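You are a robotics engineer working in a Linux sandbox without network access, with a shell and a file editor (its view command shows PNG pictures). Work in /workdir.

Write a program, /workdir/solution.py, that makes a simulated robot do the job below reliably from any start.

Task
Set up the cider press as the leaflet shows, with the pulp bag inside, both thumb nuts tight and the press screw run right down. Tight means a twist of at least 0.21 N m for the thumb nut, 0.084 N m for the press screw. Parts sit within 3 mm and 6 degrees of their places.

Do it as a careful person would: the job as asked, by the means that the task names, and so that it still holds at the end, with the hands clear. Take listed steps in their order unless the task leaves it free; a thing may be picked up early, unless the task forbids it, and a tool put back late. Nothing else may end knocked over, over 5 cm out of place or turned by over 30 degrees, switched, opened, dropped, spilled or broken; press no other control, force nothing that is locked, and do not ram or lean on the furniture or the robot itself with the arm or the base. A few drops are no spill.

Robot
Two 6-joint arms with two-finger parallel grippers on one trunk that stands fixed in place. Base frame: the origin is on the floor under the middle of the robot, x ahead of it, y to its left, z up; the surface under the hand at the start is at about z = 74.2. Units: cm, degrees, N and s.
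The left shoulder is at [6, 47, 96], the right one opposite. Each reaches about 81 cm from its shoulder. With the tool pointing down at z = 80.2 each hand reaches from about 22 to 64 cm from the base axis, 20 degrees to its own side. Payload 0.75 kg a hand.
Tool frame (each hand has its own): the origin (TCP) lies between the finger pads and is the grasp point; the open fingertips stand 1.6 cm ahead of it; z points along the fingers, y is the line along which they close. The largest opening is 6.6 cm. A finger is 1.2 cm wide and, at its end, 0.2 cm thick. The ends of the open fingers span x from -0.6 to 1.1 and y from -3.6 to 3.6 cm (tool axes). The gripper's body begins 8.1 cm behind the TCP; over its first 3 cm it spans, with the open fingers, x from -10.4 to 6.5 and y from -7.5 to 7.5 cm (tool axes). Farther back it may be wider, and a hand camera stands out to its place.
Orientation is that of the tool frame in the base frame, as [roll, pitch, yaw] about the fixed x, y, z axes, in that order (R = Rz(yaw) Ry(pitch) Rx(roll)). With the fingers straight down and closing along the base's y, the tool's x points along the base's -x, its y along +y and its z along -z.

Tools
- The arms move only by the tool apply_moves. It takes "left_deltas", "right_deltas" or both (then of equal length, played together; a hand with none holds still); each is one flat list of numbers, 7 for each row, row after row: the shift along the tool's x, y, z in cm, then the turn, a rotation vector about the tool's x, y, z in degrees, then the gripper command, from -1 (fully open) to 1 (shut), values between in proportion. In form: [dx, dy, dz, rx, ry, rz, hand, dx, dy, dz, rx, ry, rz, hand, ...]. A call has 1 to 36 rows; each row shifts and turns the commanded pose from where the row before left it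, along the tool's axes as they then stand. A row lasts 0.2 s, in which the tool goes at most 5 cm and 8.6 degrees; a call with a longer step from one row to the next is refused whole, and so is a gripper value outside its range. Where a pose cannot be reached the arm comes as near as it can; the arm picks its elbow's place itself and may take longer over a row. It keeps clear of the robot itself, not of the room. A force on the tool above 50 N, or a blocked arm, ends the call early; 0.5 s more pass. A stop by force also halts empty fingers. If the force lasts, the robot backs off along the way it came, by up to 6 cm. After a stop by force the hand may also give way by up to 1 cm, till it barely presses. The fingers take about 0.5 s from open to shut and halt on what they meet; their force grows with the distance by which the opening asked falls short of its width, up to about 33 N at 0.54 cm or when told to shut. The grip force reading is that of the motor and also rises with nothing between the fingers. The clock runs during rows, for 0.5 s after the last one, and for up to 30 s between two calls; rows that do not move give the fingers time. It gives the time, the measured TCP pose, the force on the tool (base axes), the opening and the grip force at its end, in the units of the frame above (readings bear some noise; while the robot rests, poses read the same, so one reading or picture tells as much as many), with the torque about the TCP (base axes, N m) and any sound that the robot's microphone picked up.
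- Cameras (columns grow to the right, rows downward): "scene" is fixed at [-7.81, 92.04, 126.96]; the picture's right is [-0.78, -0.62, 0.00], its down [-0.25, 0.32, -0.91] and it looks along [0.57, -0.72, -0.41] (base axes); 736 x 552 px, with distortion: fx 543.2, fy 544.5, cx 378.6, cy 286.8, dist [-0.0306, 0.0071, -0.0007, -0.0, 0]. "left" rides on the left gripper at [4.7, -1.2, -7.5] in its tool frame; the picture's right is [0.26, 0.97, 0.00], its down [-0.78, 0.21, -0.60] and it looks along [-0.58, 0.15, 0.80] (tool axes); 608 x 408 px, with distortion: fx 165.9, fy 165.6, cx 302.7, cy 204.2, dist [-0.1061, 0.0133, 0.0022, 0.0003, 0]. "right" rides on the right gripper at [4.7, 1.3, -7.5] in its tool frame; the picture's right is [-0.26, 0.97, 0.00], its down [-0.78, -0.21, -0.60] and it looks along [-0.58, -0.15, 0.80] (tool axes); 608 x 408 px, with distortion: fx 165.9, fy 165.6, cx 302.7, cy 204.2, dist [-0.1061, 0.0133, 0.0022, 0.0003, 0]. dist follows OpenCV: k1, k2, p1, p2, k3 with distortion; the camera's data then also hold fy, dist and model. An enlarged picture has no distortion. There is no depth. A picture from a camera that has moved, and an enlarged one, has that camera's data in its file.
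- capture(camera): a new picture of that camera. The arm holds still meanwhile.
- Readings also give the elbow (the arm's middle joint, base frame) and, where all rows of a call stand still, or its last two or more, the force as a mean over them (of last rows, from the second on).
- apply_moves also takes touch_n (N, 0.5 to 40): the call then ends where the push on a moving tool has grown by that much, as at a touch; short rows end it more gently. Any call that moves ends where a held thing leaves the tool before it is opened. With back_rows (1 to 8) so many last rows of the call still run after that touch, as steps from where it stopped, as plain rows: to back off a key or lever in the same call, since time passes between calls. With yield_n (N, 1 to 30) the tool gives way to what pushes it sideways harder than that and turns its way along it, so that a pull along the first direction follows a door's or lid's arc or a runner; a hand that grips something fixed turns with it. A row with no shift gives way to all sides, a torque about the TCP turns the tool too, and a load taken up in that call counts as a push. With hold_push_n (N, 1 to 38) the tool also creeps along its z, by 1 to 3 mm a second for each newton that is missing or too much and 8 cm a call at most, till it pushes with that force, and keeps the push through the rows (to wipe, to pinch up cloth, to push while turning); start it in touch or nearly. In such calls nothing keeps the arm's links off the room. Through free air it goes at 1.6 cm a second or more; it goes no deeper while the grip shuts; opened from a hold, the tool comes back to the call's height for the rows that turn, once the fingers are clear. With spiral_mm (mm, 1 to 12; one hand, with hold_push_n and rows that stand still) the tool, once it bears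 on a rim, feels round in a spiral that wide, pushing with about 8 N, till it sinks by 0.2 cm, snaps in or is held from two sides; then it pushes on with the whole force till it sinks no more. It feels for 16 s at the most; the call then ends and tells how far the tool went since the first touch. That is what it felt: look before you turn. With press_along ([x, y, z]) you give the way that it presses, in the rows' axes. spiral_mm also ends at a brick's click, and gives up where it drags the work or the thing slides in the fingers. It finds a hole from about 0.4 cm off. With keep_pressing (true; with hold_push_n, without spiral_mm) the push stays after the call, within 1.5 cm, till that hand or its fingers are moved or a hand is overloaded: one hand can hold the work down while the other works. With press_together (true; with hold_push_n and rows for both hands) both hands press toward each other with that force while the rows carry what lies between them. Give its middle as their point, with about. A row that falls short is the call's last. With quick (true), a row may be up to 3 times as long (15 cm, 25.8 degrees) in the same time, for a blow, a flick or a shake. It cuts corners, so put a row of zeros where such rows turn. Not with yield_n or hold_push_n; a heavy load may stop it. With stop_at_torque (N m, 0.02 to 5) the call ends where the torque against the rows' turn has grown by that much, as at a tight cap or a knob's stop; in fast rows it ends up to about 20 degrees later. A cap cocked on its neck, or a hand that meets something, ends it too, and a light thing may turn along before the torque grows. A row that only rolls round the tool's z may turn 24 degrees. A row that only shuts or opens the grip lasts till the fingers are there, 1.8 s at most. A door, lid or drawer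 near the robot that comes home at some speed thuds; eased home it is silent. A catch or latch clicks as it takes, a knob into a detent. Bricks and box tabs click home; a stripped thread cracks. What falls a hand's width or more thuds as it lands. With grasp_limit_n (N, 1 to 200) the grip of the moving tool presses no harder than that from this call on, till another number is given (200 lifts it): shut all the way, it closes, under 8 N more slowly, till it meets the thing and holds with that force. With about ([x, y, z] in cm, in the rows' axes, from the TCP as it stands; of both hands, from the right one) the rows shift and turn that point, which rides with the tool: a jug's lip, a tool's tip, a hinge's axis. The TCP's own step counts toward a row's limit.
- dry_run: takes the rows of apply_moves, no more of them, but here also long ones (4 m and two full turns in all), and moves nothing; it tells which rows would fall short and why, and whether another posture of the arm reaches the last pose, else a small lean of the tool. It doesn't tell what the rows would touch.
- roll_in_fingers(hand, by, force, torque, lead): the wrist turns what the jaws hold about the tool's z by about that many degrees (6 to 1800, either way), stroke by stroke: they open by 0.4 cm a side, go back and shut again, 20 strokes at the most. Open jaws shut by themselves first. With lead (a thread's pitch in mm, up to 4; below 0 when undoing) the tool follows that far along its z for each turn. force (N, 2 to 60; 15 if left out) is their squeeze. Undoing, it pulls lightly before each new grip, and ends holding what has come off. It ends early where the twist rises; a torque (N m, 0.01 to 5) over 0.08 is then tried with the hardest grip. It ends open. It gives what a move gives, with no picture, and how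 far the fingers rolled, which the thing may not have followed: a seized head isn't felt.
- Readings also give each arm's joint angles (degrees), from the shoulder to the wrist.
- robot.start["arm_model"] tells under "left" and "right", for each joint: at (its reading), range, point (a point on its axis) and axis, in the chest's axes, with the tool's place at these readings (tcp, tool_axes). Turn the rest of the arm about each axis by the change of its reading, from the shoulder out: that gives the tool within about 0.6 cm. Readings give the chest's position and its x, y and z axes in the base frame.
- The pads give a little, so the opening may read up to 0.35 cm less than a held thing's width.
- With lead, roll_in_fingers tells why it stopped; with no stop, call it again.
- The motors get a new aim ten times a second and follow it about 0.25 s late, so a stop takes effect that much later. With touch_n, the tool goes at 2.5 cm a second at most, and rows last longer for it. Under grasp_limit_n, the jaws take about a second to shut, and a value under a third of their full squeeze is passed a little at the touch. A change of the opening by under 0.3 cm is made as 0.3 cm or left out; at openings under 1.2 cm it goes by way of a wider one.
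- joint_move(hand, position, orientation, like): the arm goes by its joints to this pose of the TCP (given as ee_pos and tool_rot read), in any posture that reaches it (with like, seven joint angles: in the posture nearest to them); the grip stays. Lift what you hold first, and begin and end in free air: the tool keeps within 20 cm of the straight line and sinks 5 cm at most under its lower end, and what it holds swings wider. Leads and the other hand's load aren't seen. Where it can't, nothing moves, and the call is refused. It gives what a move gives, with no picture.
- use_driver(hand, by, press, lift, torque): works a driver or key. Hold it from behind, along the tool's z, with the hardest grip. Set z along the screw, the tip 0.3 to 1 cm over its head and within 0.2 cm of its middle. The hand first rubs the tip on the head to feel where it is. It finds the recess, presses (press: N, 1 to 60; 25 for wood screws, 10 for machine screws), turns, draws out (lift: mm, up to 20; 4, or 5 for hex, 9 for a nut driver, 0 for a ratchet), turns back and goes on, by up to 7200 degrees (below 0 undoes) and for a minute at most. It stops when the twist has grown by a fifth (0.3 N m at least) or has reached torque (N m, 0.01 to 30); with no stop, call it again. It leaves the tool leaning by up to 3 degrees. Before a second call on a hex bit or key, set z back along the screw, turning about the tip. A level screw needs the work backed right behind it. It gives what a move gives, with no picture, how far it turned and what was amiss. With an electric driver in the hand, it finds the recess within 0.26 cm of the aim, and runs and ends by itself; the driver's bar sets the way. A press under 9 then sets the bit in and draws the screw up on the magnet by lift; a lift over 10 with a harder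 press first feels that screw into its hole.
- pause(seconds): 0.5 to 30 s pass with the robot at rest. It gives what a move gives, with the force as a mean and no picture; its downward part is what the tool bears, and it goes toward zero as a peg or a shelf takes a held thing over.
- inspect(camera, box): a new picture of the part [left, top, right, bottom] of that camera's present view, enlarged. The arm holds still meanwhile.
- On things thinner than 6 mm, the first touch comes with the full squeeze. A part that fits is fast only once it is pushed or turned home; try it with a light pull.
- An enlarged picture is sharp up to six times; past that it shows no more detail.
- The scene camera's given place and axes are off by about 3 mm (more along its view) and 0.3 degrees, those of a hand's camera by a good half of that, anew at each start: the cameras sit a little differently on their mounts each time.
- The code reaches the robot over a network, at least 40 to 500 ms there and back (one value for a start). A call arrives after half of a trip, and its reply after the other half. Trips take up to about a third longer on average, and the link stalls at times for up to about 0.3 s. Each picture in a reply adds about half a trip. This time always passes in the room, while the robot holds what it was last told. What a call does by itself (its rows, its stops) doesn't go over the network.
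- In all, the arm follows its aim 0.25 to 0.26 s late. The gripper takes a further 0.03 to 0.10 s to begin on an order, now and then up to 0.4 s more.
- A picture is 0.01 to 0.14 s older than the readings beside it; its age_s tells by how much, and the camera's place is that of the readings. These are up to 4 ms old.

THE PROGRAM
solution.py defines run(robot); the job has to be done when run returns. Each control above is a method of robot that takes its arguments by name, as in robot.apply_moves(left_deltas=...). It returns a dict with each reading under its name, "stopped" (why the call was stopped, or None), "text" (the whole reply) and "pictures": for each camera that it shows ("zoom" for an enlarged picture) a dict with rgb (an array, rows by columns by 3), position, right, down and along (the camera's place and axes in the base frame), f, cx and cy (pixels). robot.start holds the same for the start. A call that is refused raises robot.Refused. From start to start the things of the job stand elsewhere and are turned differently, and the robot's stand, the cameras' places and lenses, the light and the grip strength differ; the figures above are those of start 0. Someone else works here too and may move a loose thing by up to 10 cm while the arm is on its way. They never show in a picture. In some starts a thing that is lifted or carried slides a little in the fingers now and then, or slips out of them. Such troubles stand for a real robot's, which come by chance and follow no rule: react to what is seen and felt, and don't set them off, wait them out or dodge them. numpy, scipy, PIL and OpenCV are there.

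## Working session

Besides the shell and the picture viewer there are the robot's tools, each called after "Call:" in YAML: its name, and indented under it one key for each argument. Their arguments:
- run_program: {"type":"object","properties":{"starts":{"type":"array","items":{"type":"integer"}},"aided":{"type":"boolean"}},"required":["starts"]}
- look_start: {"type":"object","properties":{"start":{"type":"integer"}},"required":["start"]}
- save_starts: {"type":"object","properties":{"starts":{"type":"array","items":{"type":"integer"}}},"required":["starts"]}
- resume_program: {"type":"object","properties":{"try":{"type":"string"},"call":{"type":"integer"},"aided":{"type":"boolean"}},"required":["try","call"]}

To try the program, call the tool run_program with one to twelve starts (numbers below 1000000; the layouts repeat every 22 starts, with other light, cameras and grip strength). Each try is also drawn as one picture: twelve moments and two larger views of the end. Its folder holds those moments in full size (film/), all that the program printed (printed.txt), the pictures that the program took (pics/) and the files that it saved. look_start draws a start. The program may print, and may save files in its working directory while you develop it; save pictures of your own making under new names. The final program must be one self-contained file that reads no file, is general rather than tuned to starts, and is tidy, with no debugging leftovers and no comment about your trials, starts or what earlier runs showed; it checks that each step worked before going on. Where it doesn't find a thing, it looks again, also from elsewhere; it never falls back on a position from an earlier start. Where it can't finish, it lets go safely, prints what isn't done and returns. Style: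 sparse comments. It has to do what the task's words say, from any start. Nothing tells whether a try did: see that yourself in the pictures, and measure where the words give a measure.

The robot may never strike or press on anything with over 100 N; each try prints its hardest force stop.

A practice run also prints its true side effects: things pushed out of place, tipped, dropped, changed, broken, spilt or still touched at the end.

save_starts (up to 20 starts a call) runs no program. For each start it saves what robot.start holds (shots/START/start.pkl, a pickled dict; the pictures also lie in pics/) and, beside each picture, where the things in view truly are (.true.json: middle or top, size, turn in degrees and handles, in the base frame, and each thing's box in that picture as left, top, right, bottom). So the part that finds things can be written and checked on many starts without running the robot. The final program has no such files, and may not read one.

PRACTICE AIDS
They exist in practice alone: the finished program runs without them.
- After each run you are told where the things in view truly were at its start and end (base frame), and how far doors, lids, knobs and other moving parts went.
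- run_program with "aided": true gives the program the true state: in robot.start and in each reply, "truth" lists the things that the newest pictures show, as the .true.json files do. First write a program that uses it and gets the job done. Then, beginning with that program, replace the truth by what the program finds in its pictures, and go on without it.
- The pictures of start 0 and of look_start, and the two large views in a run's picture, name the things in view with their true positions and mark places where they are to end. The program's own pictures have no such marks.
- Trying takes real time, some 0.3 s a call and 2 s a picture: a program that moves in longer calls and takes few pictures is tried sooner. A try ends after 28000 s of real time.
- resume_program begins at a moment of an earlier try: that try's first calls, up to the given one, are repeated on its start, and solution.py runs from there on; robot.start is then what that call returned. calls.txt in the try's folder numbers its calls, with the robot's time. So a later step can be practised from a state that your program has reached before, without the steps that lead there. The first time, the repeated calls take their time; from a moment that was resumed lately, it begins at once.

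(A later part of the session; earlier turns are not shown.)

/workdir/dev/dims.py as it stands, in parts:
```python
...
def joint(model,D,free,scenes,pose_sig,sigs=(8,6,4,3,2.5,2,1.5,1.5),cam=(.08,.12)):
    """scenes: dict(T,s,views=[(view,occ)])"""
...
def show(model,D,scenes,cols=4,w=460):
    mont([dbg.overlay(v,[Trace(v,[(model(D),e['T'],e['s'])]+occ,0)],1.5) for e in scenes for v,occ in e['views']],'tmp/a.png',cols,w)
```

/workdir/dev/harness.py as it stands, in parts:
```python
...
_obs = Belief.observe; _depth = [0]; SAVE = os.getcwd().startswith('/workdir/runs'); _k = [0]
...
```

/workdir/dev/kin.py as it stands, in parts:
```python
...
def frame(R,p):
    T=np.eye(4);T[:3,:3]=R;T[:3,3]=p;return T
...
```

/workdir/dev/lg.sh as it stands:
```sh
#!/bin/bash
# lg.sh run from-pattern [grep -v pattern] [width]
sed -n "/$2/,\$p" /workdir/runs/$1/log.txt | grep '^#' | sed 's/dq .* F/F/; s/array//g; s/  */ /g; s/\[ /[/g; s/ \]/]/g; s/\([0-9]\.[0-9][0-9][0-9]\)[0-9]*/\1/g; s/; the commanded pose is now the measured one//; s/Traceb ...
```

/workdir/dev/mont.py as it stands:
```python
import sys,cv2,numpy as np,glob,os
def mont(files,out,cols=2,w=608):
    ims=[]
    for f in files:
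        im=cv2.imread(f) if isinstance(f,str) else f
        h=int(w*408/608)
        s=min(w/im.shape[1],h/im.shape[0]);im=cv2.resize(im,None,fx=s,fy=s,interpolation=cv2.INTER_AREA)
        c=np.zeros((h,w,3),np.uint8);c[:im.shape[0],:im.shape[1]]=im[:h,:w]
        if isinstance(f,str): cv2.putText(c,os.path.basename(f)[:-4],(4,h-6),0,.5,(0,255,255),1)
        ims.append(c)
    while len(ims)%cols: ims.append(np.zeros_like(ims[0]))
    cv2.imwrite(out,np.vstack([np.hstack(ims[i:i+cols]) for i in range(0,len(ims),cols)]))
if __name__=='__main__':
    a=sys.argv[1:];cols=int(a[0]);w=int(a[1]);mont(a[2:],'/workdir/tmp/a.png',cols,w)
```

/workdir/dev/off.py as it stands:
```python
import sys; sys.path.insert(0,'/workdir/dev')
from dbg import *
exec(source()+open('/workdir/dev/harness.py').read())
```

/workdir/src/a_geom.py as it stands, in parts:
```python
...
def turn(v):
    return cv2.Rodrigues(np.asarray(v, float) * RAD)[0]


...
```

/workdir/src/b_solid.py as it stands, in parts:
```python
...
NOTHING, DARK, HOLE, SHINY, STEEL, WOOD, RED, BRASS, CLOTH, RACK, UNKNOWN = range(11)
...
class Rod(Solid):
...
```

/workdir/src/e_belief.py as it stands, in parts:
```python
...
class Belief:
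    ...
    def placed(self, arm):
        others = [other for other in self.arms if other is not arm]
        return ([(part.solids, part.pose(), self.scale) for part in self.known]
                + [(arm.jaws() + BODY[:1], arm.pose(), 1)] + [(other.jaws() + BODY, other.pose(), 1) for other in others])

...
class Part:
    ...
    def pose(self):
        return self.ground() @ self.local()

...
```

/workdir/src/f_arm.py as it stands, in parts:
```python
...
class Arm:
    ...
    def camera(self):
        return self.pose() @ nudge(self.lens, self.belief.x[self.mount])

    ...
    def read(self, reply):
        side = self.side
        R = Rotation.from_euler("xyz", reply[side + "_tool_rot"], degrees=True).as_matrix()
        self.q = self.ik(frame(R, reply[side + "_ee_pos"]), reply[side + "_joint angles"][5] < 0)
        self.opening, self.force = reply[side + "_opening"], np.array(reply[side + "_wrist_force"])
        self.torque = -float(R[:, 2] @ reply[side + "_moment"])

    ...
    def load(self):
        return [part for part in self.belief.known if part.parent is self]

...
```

```bash
cd /workdir && ls runs/019_start3/*.pkl; echo "$(ls /workdir/runs/019_start3/cp_*_nut1.pkl)" > dev/resume.txt; cat dev/resume.txt; dev/lg.sh 019_start3 'STAGE nut0' 'mv \|close_in\| ob \|grip\|height' 200 | tail -14;  dev/lg.sh 019_start3 'STAGE nut1' 'close_in' 200
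```

```text
runs/019_start3/cp_0073_kit.pkl
runs/019_start3/cp_0120_aside.pkl
runs/019_start3/cp_0218_tow.pkl
runs/019_start3/cp_0242_bag.pkl
runs/019_start3/cp_0264_plate.pkl
runs/019_start3/cp_0291_beam.pkl
runs/019_start3/cp_0392_nut0.pkl
runs/019_start3/cp_0476_nut1.pkl
runs/019_start3/cp_0490_fail.pkl
runs/019_start3/moves.pkl
/workdir/runs/019_start3/cp_0476_nut1.pkl
#421 t692 stroke nut 1 False 154.746 -0.002 2.92 [-1.6 2. 7.1] [43.72 22.41 95.49]
#429 t707 stroke nut 2 False 154.592 0.007 2.86 [-1. -0.7 2.2] [43.77 22.43 95.33]
#437 t723 stroke nut 3 False 154.671 0.022 2.89 [-0.7 0.5 0.9] [43.76 22.42 95.23]
#445 t738 stroke nut 4 False 154.457 0.017 2.92 [0.5 -1.9 9.8] [43.82 22.43 95.05]
#453 t754 stroke nut 5 False 154.680 0.046 2.86 [0.2 0.3 0.3] [43.79 22.45 95.02]
#461 t770 stroke nut 6 False 154.429 0.054 2.86 [0.4 1.1 2.5] [43.73 22.42 95.04]
#469 t781 ! apply_moves stopped in row 4 (left hand): the torque grew by the amount asked
#469 t781 stroke nut 7 True -125.310 -0.189 2.86 [-1.2 0.7 -3.8] [43.74 22.42 94.94]
#471 t782 probe 2.006 -125.317 0.079
#472 t783 probe 3.661 -125.107 0.318
#473 t784 probe 3.447 -124.393 0.358
#476 t787 STAGE nut1
#490 t810 ! apply_moves stopped in row 1 (right hand): the held thing left the tool
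#490 t810 TROUBLE Dropped('the screw slipped from the right hand') 
#476 t787 STAGE nut1
#477 t791 mv l 16 [25.78 35.02 108.96] err [-0.22 0.03 0.23] F [1. -1. 1.] 
#478 t796 mv r 16 [59.12 -31.79 81.01] err [0.03 0.17 -0.97] F [-4. -1. 0.] 
#479 t796 ob 120 r f538 screw 0.77 [0.02 0.05 -0.08 0.81 -0.16 0.34]
#480 t797 mv r 4 [59.21 -31.99 79.66] err [0.09 -0.03 0.] F [5. 1. -2.] 
#481 t799 mv r 3 [58.97 -32. 78.99] err [-0.15 -0.04 -0.07] F [-2. -1. -0.] 
#482 t799 ob 121 r f510 screw 0.77 [-0.03 0.02 -0.02 0.23 0.49 0.25]
#483 t801 mv r 4 [59.22 -31.93 77.62] err [0.08 0.03 0.15] F [-4. -1. 0.] 
#484 t802 mv r 3 [58.96 -31.95 76.78] err [-0.17 0.01 -0.09] F [-2. -1. 1.] 
#485 t803 mv r 2 [59.43 -31.92 76.93] err [0.3 0.05 0.06] F [-4. -2. 1.] 
#486 t804 mv r 2 [59.11 -32.16 76.64] err [-0.03 -0.19 -0.23] F [6. 1. -2.] 
#487 t806 mv r 2 [59.07 -31.97 76.99] err [-0.07 -0.01 0.12] F [-0. -0. -2.] 
#488 t807 grip screw 0.82 0.751
#489 t809 mv r 6 [57.53 -31.93 79.26] err [-0.4 -0. -0.76] F [5. 2. -4.] 
#490 t810 ! apply_moves stopped in row 1 (right hand): the held thing left the tool
#490 t810 TROUBLE Dropped('the screw slipped from the right hand') 
```

Call:
resume_program:
  try: "019_start3"
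  call: 476
  aided: true

```text
start 3: the program ran to its end; ended at 982 s after 126 calls; force stops 0; side effects: none; picture: runs/020_start3/film.png
truly, at the start (base frame, cm): press base middle [54.2, -3.7, 84.6], turned -90.0 degrees; oak stave middle [30.3, -25.0, 81.9], turned -91.0 degrees; oak stave middle [30.2, -30.6, 81.9], turned -91.0 degrees; oak stave middle [30.0, -36.1, 81.9], turned -91.0 degrees; oak stave middle [29.9, -41.7, 81.9], turned -91.0 degrees; oak stave middle [29.7, -47.3, 81.9], turned -91.0 degrees; oak stave middle [38.3, -25.2, 81.9], turned -91.0 degrees; oak stave middle [38.1, -30.8, 81.9], turned -91.0 degrees; oak stave middle [38.0, -36.3, 81.9], turned -91.0 degrees; oak stave middle [37.9, -41.9, 81.9], turned -91.0 degrees; oak stave middle [37.7, -47.5, 81.9], turned -91.0 degrees; top hoop middle [50.4, 35.6, 75.9], turned 144.0 degrees; pulp bag middle [58.9, 18.1, 81.0], turned -170.0 degrees; pressing plate middle [44.5, 19.7, 76.3], turned 173.0 degrees; crossbeam middle [33.9, 24.2, 75.9], turned -86.0 degrees; thumb nut middle [36.7, 4.1, 75.6], turned -29.0 degrees
truly, at the end (base frame, cm): press base middle [38.4, 13.1, 84.6], turned -116.0 degrees; oak stave middle [30.3, -25.0, 81.9], turned -91.0 degrees; oak stave middle [30.2, -30.6, 81.9], turned -91.0 degrees; oak stave middle [30.0, -36.1, 81.9], turned -91.0 degrees; oak stave middle [29.9, -41.7, 81.9], turned -91.0 degrees; oak stave middle [29.7, -47.3, 81.9], turned -91.0 degrees; oak stave middle [38.3, -25.2, 81.9], turned -91.0 degrees; oak stave middle [38.1, -30.8, 81.9], turned -91.0 degrees; oak stave middle [38.0, -36.3, 81.9], turned -91.0 degrees; oak stave middle [37.9, -41.9, 81.9], turned -91.0 degrees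; oak stave middle [37.7, -47.5, 81.9], turned -91.0 degrees; top hoop middle [50.4, 35.6, 75.9], turned 144.0 degrees; pulp bag middle [39.3, 12.7, 83.6], turned 158.0 degrees; pressing plate middle [39.2, 12.7, 89.3], turned 137.0 degrees; crossbeam middle [39.2, 12.7, 92.2], turned -116.0 degrees; thumb nut middle [44.2, 23.0, 93.5], turned 139.0 degrees
```

```bash
cd /workdir; dev/lg.sh 020_start3 'mv' 'mv \|close_in' 210; R=runs/020_start3/ob; python3 dev/mont.py 2 600 $(ls $R/*.jpg | tail -9 | sed -n '1p;3p;5p;9p')
```

```text
#479 t796 ob 1 r f538 screw 0.75 [0.05 0.03 -0.09 0.31 -0.13 -0.01]
#483 t800 ob 2 r f521 screw 0.70 [-0.01 0.02 -0.04 -0.01 0.32 -0.02]
#486 t804 grip screw 0.82 0.751
#489 t808 ob 3 r f423 screw 0.71 [0.05 0.05 0. 0.67 -3.15 -0.34]
#492 t811 ob 4 r f433 screw 0.72 [0.01 0.02 -0.01 2.56 -2.56 0.2]
#495 t816 lower screw 0 0.032 0 [-0.24 -0.14 0.01 -0.03 0.35 -0.02] [-3.7 -1.8 2.5]
#495 t816 seated screw 0.032 [-0.24 -0.14 0.01 -0.03 0.35 -0.02] [-3.7 -1.8 2.5]
#498 t818 ob 5 r f535 screw 0.86 [0.12 -0.19 0.07 6.42 -5.44 -0.59]
#500 t824 ob 6 r f348 screw 0.76 [0.01 0.02 -0.03 -0.72 -0.91 -0.35]
#503 t827 ob 7 r f296 screw 0.71 [-0.01 0.01 -0.05 -0.27 -0.13 -0.14]
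#508 t834 grip screw 1.26 1.070
#513 t849 ob 8 l f479 screw 0.83 [-0.06 0.1 -0.04 -2.28 0.98 0.11]
#516 t852 ob 9 l f421 screw 0.82 [0.01 0.02 0. -0.2 -0.17 0.23]
#519 t856 grip screw 2.75 2.676
#524 t870 ob 10 l f360 screw 0.74 [0.03 -0.03 0.07 0.74 0.53 -0.28] beam 0.93 [-0.11 0.11 -0.08 0.1 0.07 -0.65] TE[-0.62 -0.31 -0.05] tilt 0/0
#527 t873 ob 11 l f355 screw 0.71 [0.01 -0.02 0.02 -0.09 0.07 0.16] beam 0.98 [0. 0.01 -0.01 0.04 0.01 -0.03] TE[-0.61 -0.32 -0.06] tilt 0/0
#530 t878 lower screw 0 0.011 0.6 [-0.01 0.1 0. 0.41 0.17 0.06] [4.7 -5.6 1.4]
#530 t878 seated screw 0.011 [-0.01 0.1 0. 0.41 0.17 0.06] [4.7 -5.6 1.4]
#531 t883 stroke screw 0 False 154.335 0.032 2.75 [3.3 -4.1 -9.9] [38.59 12.25 102.69]
#532 t885 pull 0.031 [-0.3 -1.1 -19.2]
#537 t891 ob 12 l f427 screw 0.87 [-0.15 0.12 -0.15 -0.43 -0.52 -2.51] beam 0.98 [-0.14 0.16 -0.07 0.17 0.08 -0.08] TE[-0.61 -0.42 -0.11] tilt 0/0 base 0.92 [-0.16 0.19 -0.07 0.12 0.05 -0.08] TE[-0.54 -0.4 -0.2
#537 t891 height [0.02 -0.01 26.45] 0.018
#540 t895 grip screw 2.72 2.676
#542 t899 stroke screw 1 False 154.670 0.029 2.75 [-2.7 2.4 -0.1] [38.6 12.28 102.53]
#546 t904 ob 13 l f408 screw 0.90 [-0.05 0.01 -0.02 -0.05 -0.73 -1.12] beam 0.99 [-0.06 0.06 -0.03 0.13 0.06 -0.05] TE[-0.63 -0.41 -0.12] tilt 0/1 base 0.91 [-0.07 0.08 -0.02 0.1 0.05 -0.04] TE[-0.56 -0.38 -0.2
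#546 t904 height [0.02 0.01 26.18] 0.021
#549 t909 grip screw 2.72 2.675
#551 t913 stroke screw 2 False 154.643 0.029 2.75 [-2.6 3.1 0.4] [38.57 12.27 102.31]
#555 t918 ob 14 l f415 screw 0.91 [-0.02 0.03 0.03 -0.2 -0.71 -0.68] beam 0.96 [-0.03 0.06 -0. 0.12 0.04 -0.02] TE[-0.64 -0.4 -0.12] tilt 0/1 base 0.92 [-0.03 0.09 -0. 0.09 0.03 -0.02] TE[-0.57 -0.37 -0.22] til
#555 t918 height [0.01 0.01 25.94] 0.000
#558 t922 grip screw 2.72 2.675
#560 t927 stroke screw 3 False 154.621 0.051 2.75 [2.4 -3.8 -6.7] [38.57 12.31 102.02]
#564 t932 ob 15 l f405 screw 0.89 [-0.03 0.02 -0.04 -0.77 -0.37 -0.95] beam 0.98 [-0.03 0.05 -0.02 0.12 0.04 -0.03] TE[-0.64 -0.39 -0.13] tilt 0/1 base 0.94 [-0.04 0.08 -0.02 0.09 0.04 -0.02] TE[-0.58 -0.37 -0.
#564 t932 height [0.02 0. 25.72] 0.009
#567 t936 grip screw 2.72 2.675
#569 t940 stroke screw 4 False 154.490 -0.028 2.75 [4.4 -4.1 -0.3] [38.56 12.34 101.97]
#573 t945 ob 16 l f418 screw 0.90 [-0.07 0.05 -0.06 -0.13 -0.69 -0.65] beam 0.98 [-0.07 0.07 -0.03 0.14 0.1 -0.05] TE[-0.55 -0.37 -0.13] tilt 0/1 base 0.92 [-0.1 0.11 -0.03 0.12 0.09 -0.05] TE[-0.59 -0.46 -0.23
#573 t945 height [0.01 -0.01 25.47] 0.030
#576 t950 grip screw 2.72 2.675
#578 t954 stroke screw 5 False 154.679 0.036 2.75 [1.1 -1.9 -3.1] [38.46 12.34 101.59]
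#582 t959 ob 17 l f416 screw 0.91 [-0.06 0.03 -0.06 -0.01 -0.8 -1.1] beam 0.98 [-0.07 0.06 -0.02 0.13 0.11 -0.08] TE[-0.56 -0.47 -0.14] tilt 0/1 base 0.91 [-0.09 0.09 -0.02 0.11 0.09 -0.07] TE[-0.6 -0.45 -0.23]
#582 t959 height [0.01 -0. 25.23] 0.020
#585 t964 grip screw 2.72 2.675
#587 t968 ! apply_moves stopped in row 13 (left hand): the torque grew by the amount asked
#587 t968 stroke screw 6 True 115.433 -0.104 2.72 [0.6 -1.6 3.1] [38.62 12.43 101.56]
#589 t970 probe 1.390 116.043 0.089
#590 t971 probe 1.910 116.145 0.117
#591 t972 probe 1.800 116.755 0.133
#592 t972 probe 1.819 117.236 0.114
#593 t973 probe 1.710 117.845 0.080
#594 t974 probe 1.790 118.455 0.103
#595 t975 probe 1.487 119.268 0.072
#596 t976 probe 1.627 119.878 0.121
#597 t976 probe 1.538 120.467 0.121
#598 t977 probe 2.038 120.467 0.071
#599 t978 probe 1.889 121.373 0.190
#602 t982 STAGE screw
```

View /workdir/tmp/a.png

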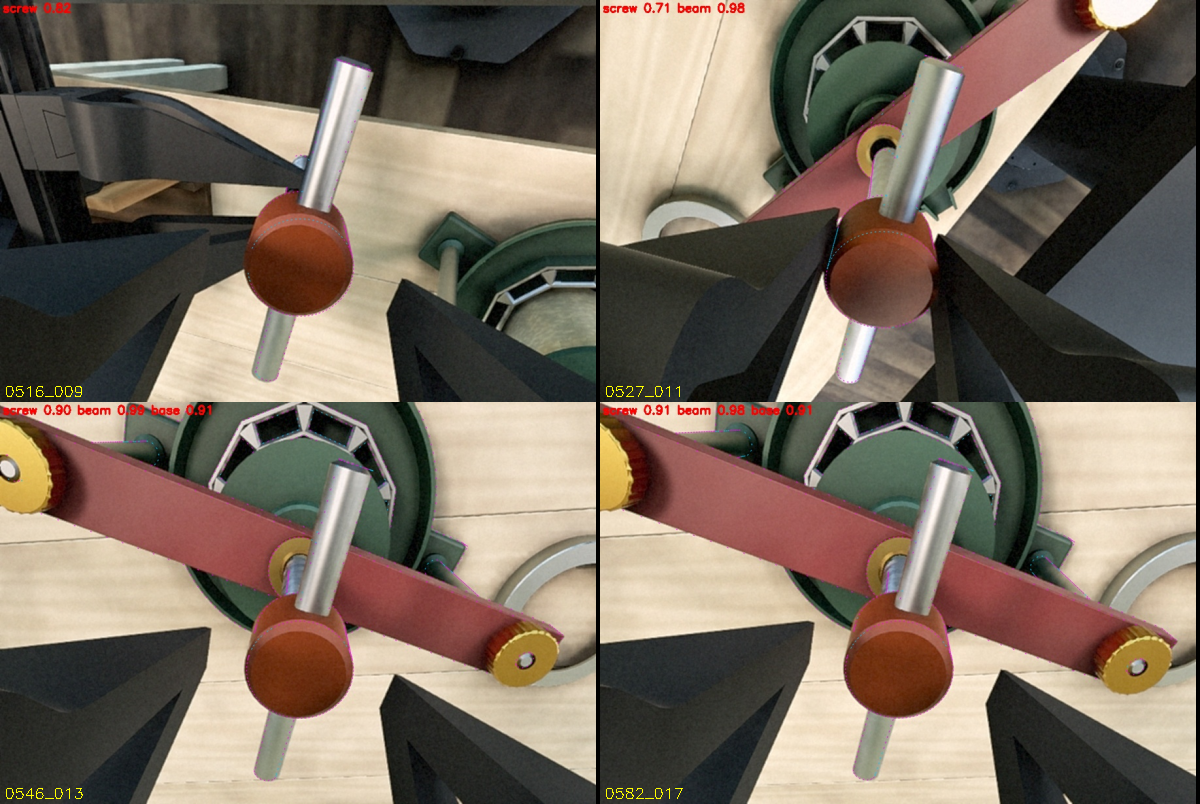

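```bash
cd /workdir && cat dev/dims.py; R=runs/020_start3/ob; python3 dev/mont.py 2 800 $R/0483_002.jpg $R/0503_007.jpg
```

```text
exec(open('/workdir/dev/off.py').read())
from scipy.spatial import cKDTree
def allpts(solids,local_eye,f,spacing,counts=None):
    out=[];cs=[];k=0
    for solid in [s for top in solids for s in (top,*top.holes) if s.traced]:
        for line in solid.outline(at(solid.back,local_eye)):
            line=at(solid.T,line);run=np.r_[0,np.cumsum(np.linalg.norm(np.diff(line,axis=0),axis=1))]
            depth=max(np.linalg.norm(line-local_eye,axis=1).mean(),4)
            n=int(np.clip(run[-1]*f/depth/spacing,1,40 if len(line)==2 else 120)) if counts is None else counts[k]
            k+=1;cs.append(n);s=(np.arange(n)+.5)/n*run[-1]
            out.append(np.stack([np.interp(s,run,line[:,j]) for j in range(3)],1))
    return np.concatenate(out),cs
def joint(model,D,free,scenes,pose_sig,sigs=(8,6,4,3,2.5,2,1.5,1.5),cam=(.08,.12)):
    """scenes: dict(T,s,views=[(view,occ)])"""
    D=dict(D);nv=sum(len(e['views']) for e in scenes);N=len(free)+6*len(scenes)+6*nv;x=np.zeros(N)
    pri=np.r_[[1.]*len(free),np.tile(pose_sig,len(scenes)),np.tile([cam[0]]*3+[cam[1]]*3,nv)]
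    for sig in sigs:
        S=model(D);Sp=[model({**D,k:D[k]+.01}) for k in free];H=np.diag(1/pri**2);b=-x/pri**2;iv=len(free)+6*len(scenes);good=[]
        for i,e in enumerate(scenes):
            T,s=e['T'],e['s']
            for v,occ in e['views']:
                tr=Trace(v,[(S,T,s)]+occ,0);iv+=6
                if len(tr)<10:continue
                sg=sig*max(v.f[0]/tr.far.mean()/22,.6);tr.search(int(3*sg)+1)
                le=at(inv(T),v.T[:3,3])/s;A,cs=allpts(S,le,v.f[0],4.0);idx=cKDTree(A).query(tr.p)[1]
                P=at(T,tr.p*s);uv,Jp=v.slopes(P);d,w=tr.misses(uv,sg);g=np.einsum('ni,nij->nj',tr.normal,Jp)
                J=np.zeros((len(P),N));J[:,iv-6:iv]=-np.c_[g,np.cross(P-v.T[:3,3],g)*RAD]
                J[:,len(free)+6*i:len(free)+6*i+6]=np.c_[g,np.cross(P-T[:3,3],g)*RAD]
                for k,Q in enumerate(Sp):J[:,k]=(((allpts(Q,le,v.f[0],4.,cs)[0]-A)[idx]*s/.01)@T[:3,:3].T*g).sum(1)
                good.append((w>.2).mean());w=w/4;H+=J.T@(J*w[:,None]);b+=J.T@(w*d)
        dx=np.linalg.solve(H,b);x+=dx;iv=len(free)+6*len(scenes)
        for k,u in zip(free,dx):D[k]+=u
        for i,e in enumerate(scenes):
            e['T']=nudge(e['T'],dx[len(free)+6*i:len(free)+6*i+6])
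            for v,occ in e['views']:v.T=nudge(v.T,dx[iv:iv+6]);iv+=6
    print('good',np.round(good,2),{k:round(float(D[k]),3) for k in free});return D
def scenes_of(name,runs,also=()):
    out=[]
    for r in runs:
        J,data=load(f'runs/{r}/views.pkl');part=getattr(J,name);part.known=False;views=[]
        for nm,side,pic,q in data:
            if nm==name or nm in also:
                a=getattr(J,side);q0=a.q;a.q=q;J.belief.fade(a.flex,0,a.FLEX);v=View(pic);v.T=a.camera();views.append((v,J.belief.placed(a)[:-1]));a.q=q0
        part.known=True;out.append(dict(T=part.pose(),s=J.scale,views=views,J=J))
    return out
def show(model,D,scenes,cols=4,w=460):
    mont([dbg.overlay(v,[Trace(v,[(model(D),e['T'],e['s'])]+occ,0)],1.5) for e in scenes for v,occ in e['views']],'tmp/a.png',cols,w)
```

View /workdir/tmp/a.png

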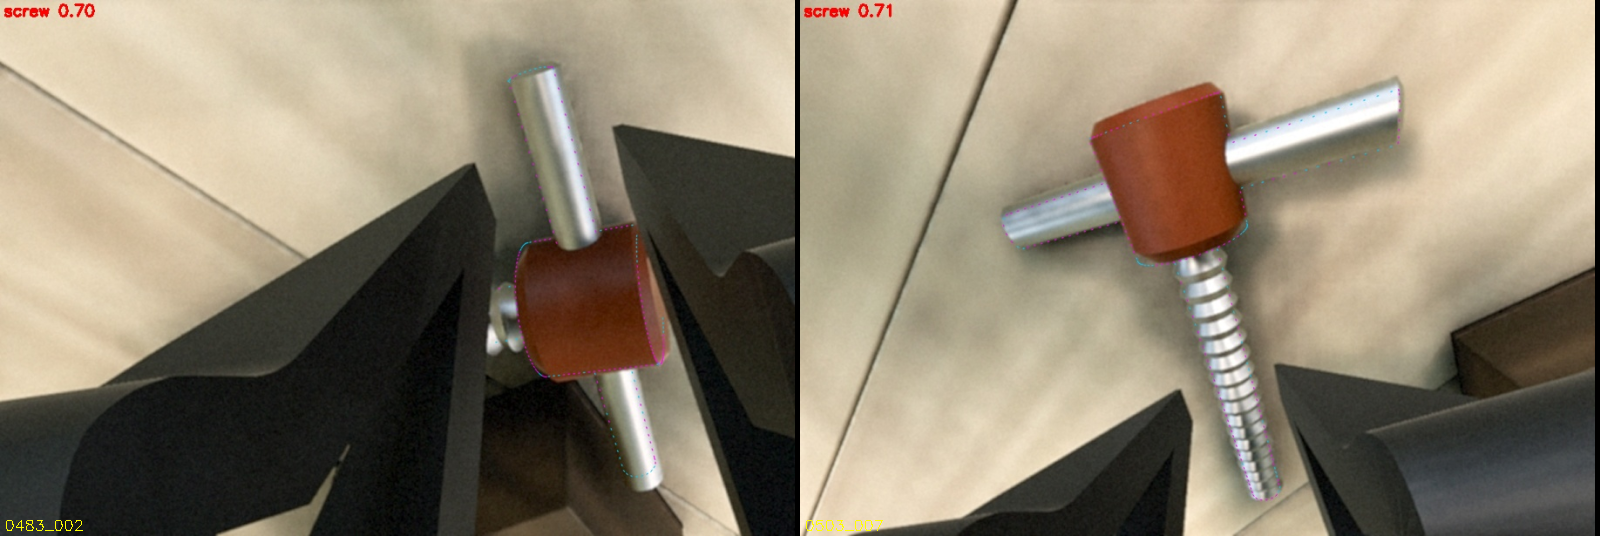

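```bash
cd /workdir && export OMP_NUM_THREADS=1 OPENBLAS_NUM_THREADS=1; cat > tmp/t7.py <<'E'
exec(open('/workdir/dev/dims.py').read())
def model(D):
    return [Rod(D['r'],-D['L'],D['h0']-D['c'],STEEL),Rod(D['R'],D['h0'],D['h1'],RED,creases=True),Rod(D['R']-D['c'],D['h0']-D['c'],D['h1']+D['c'],RED,creases=True),
      Rod(D['b'],-D['B'],D['B'],STEEL,T=frame(turn([0,90,0])))]
D=dict(r=.55,L=9.6,h0=-1.0,h1=1.05,c=.2,R=1.3,b=.41,B=4.35)
scenes=[]
for ks in ((1,2),(5,6,7),(8,9),(10,),(12,),(15,)):
    views=[]
    for k in ks:
        s,arm,view,parts,a,kw=load(glob.glob('runs/020_start3/ob/*_%03d.pkl'%k)[0]);p=parts[0]
        p.solids=model(D);_obs(s,arm,view,parts);T=p.pose();p.known=False;view.T=arm.camera();views.append((view,s.placed(arm)))
    scenes.append(dict(T=T,s=s.scale,views=views))
print(s.scale)
D=joint(model,D,[k for k in D],scenes,[.15,.15,.1,4,4,4],sigs=(5,4,3,2.5,2,1.5,1.5,1.2),cam=(.04,.1))
show(model,D,scenes[:4],3,560)
E
python3 tmp/t7.py; grep -h -o '"name": "press screw"[^}]*' shots/*/pics/*.true.json | head -3;  grep -h -o '"name": "crossbeam"[^}]*' shots/3/pics/*.true.json | head -1
```

```text
1.0291070927585344
good [0.83 0.84 0.84 0.75 0.75 0.94 0.94 0.86 0.98 0.98] {'r': 0.598, 'L': 9.579, 'h0': -0.981, 'h1': 1.039, 'c': 0.186, 'R': 1.341, 'b': 0.383, 'B': 4.266}
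"name": "crossbeam", "centre": [33.9, 24.2, 75.9], "size": [26.9, 3.0, 1.9], "yaw": -86.0, "tilt": 0, "foot_top_z": [74.9, 76.8], "box": [315, 123, 454, 174]
```

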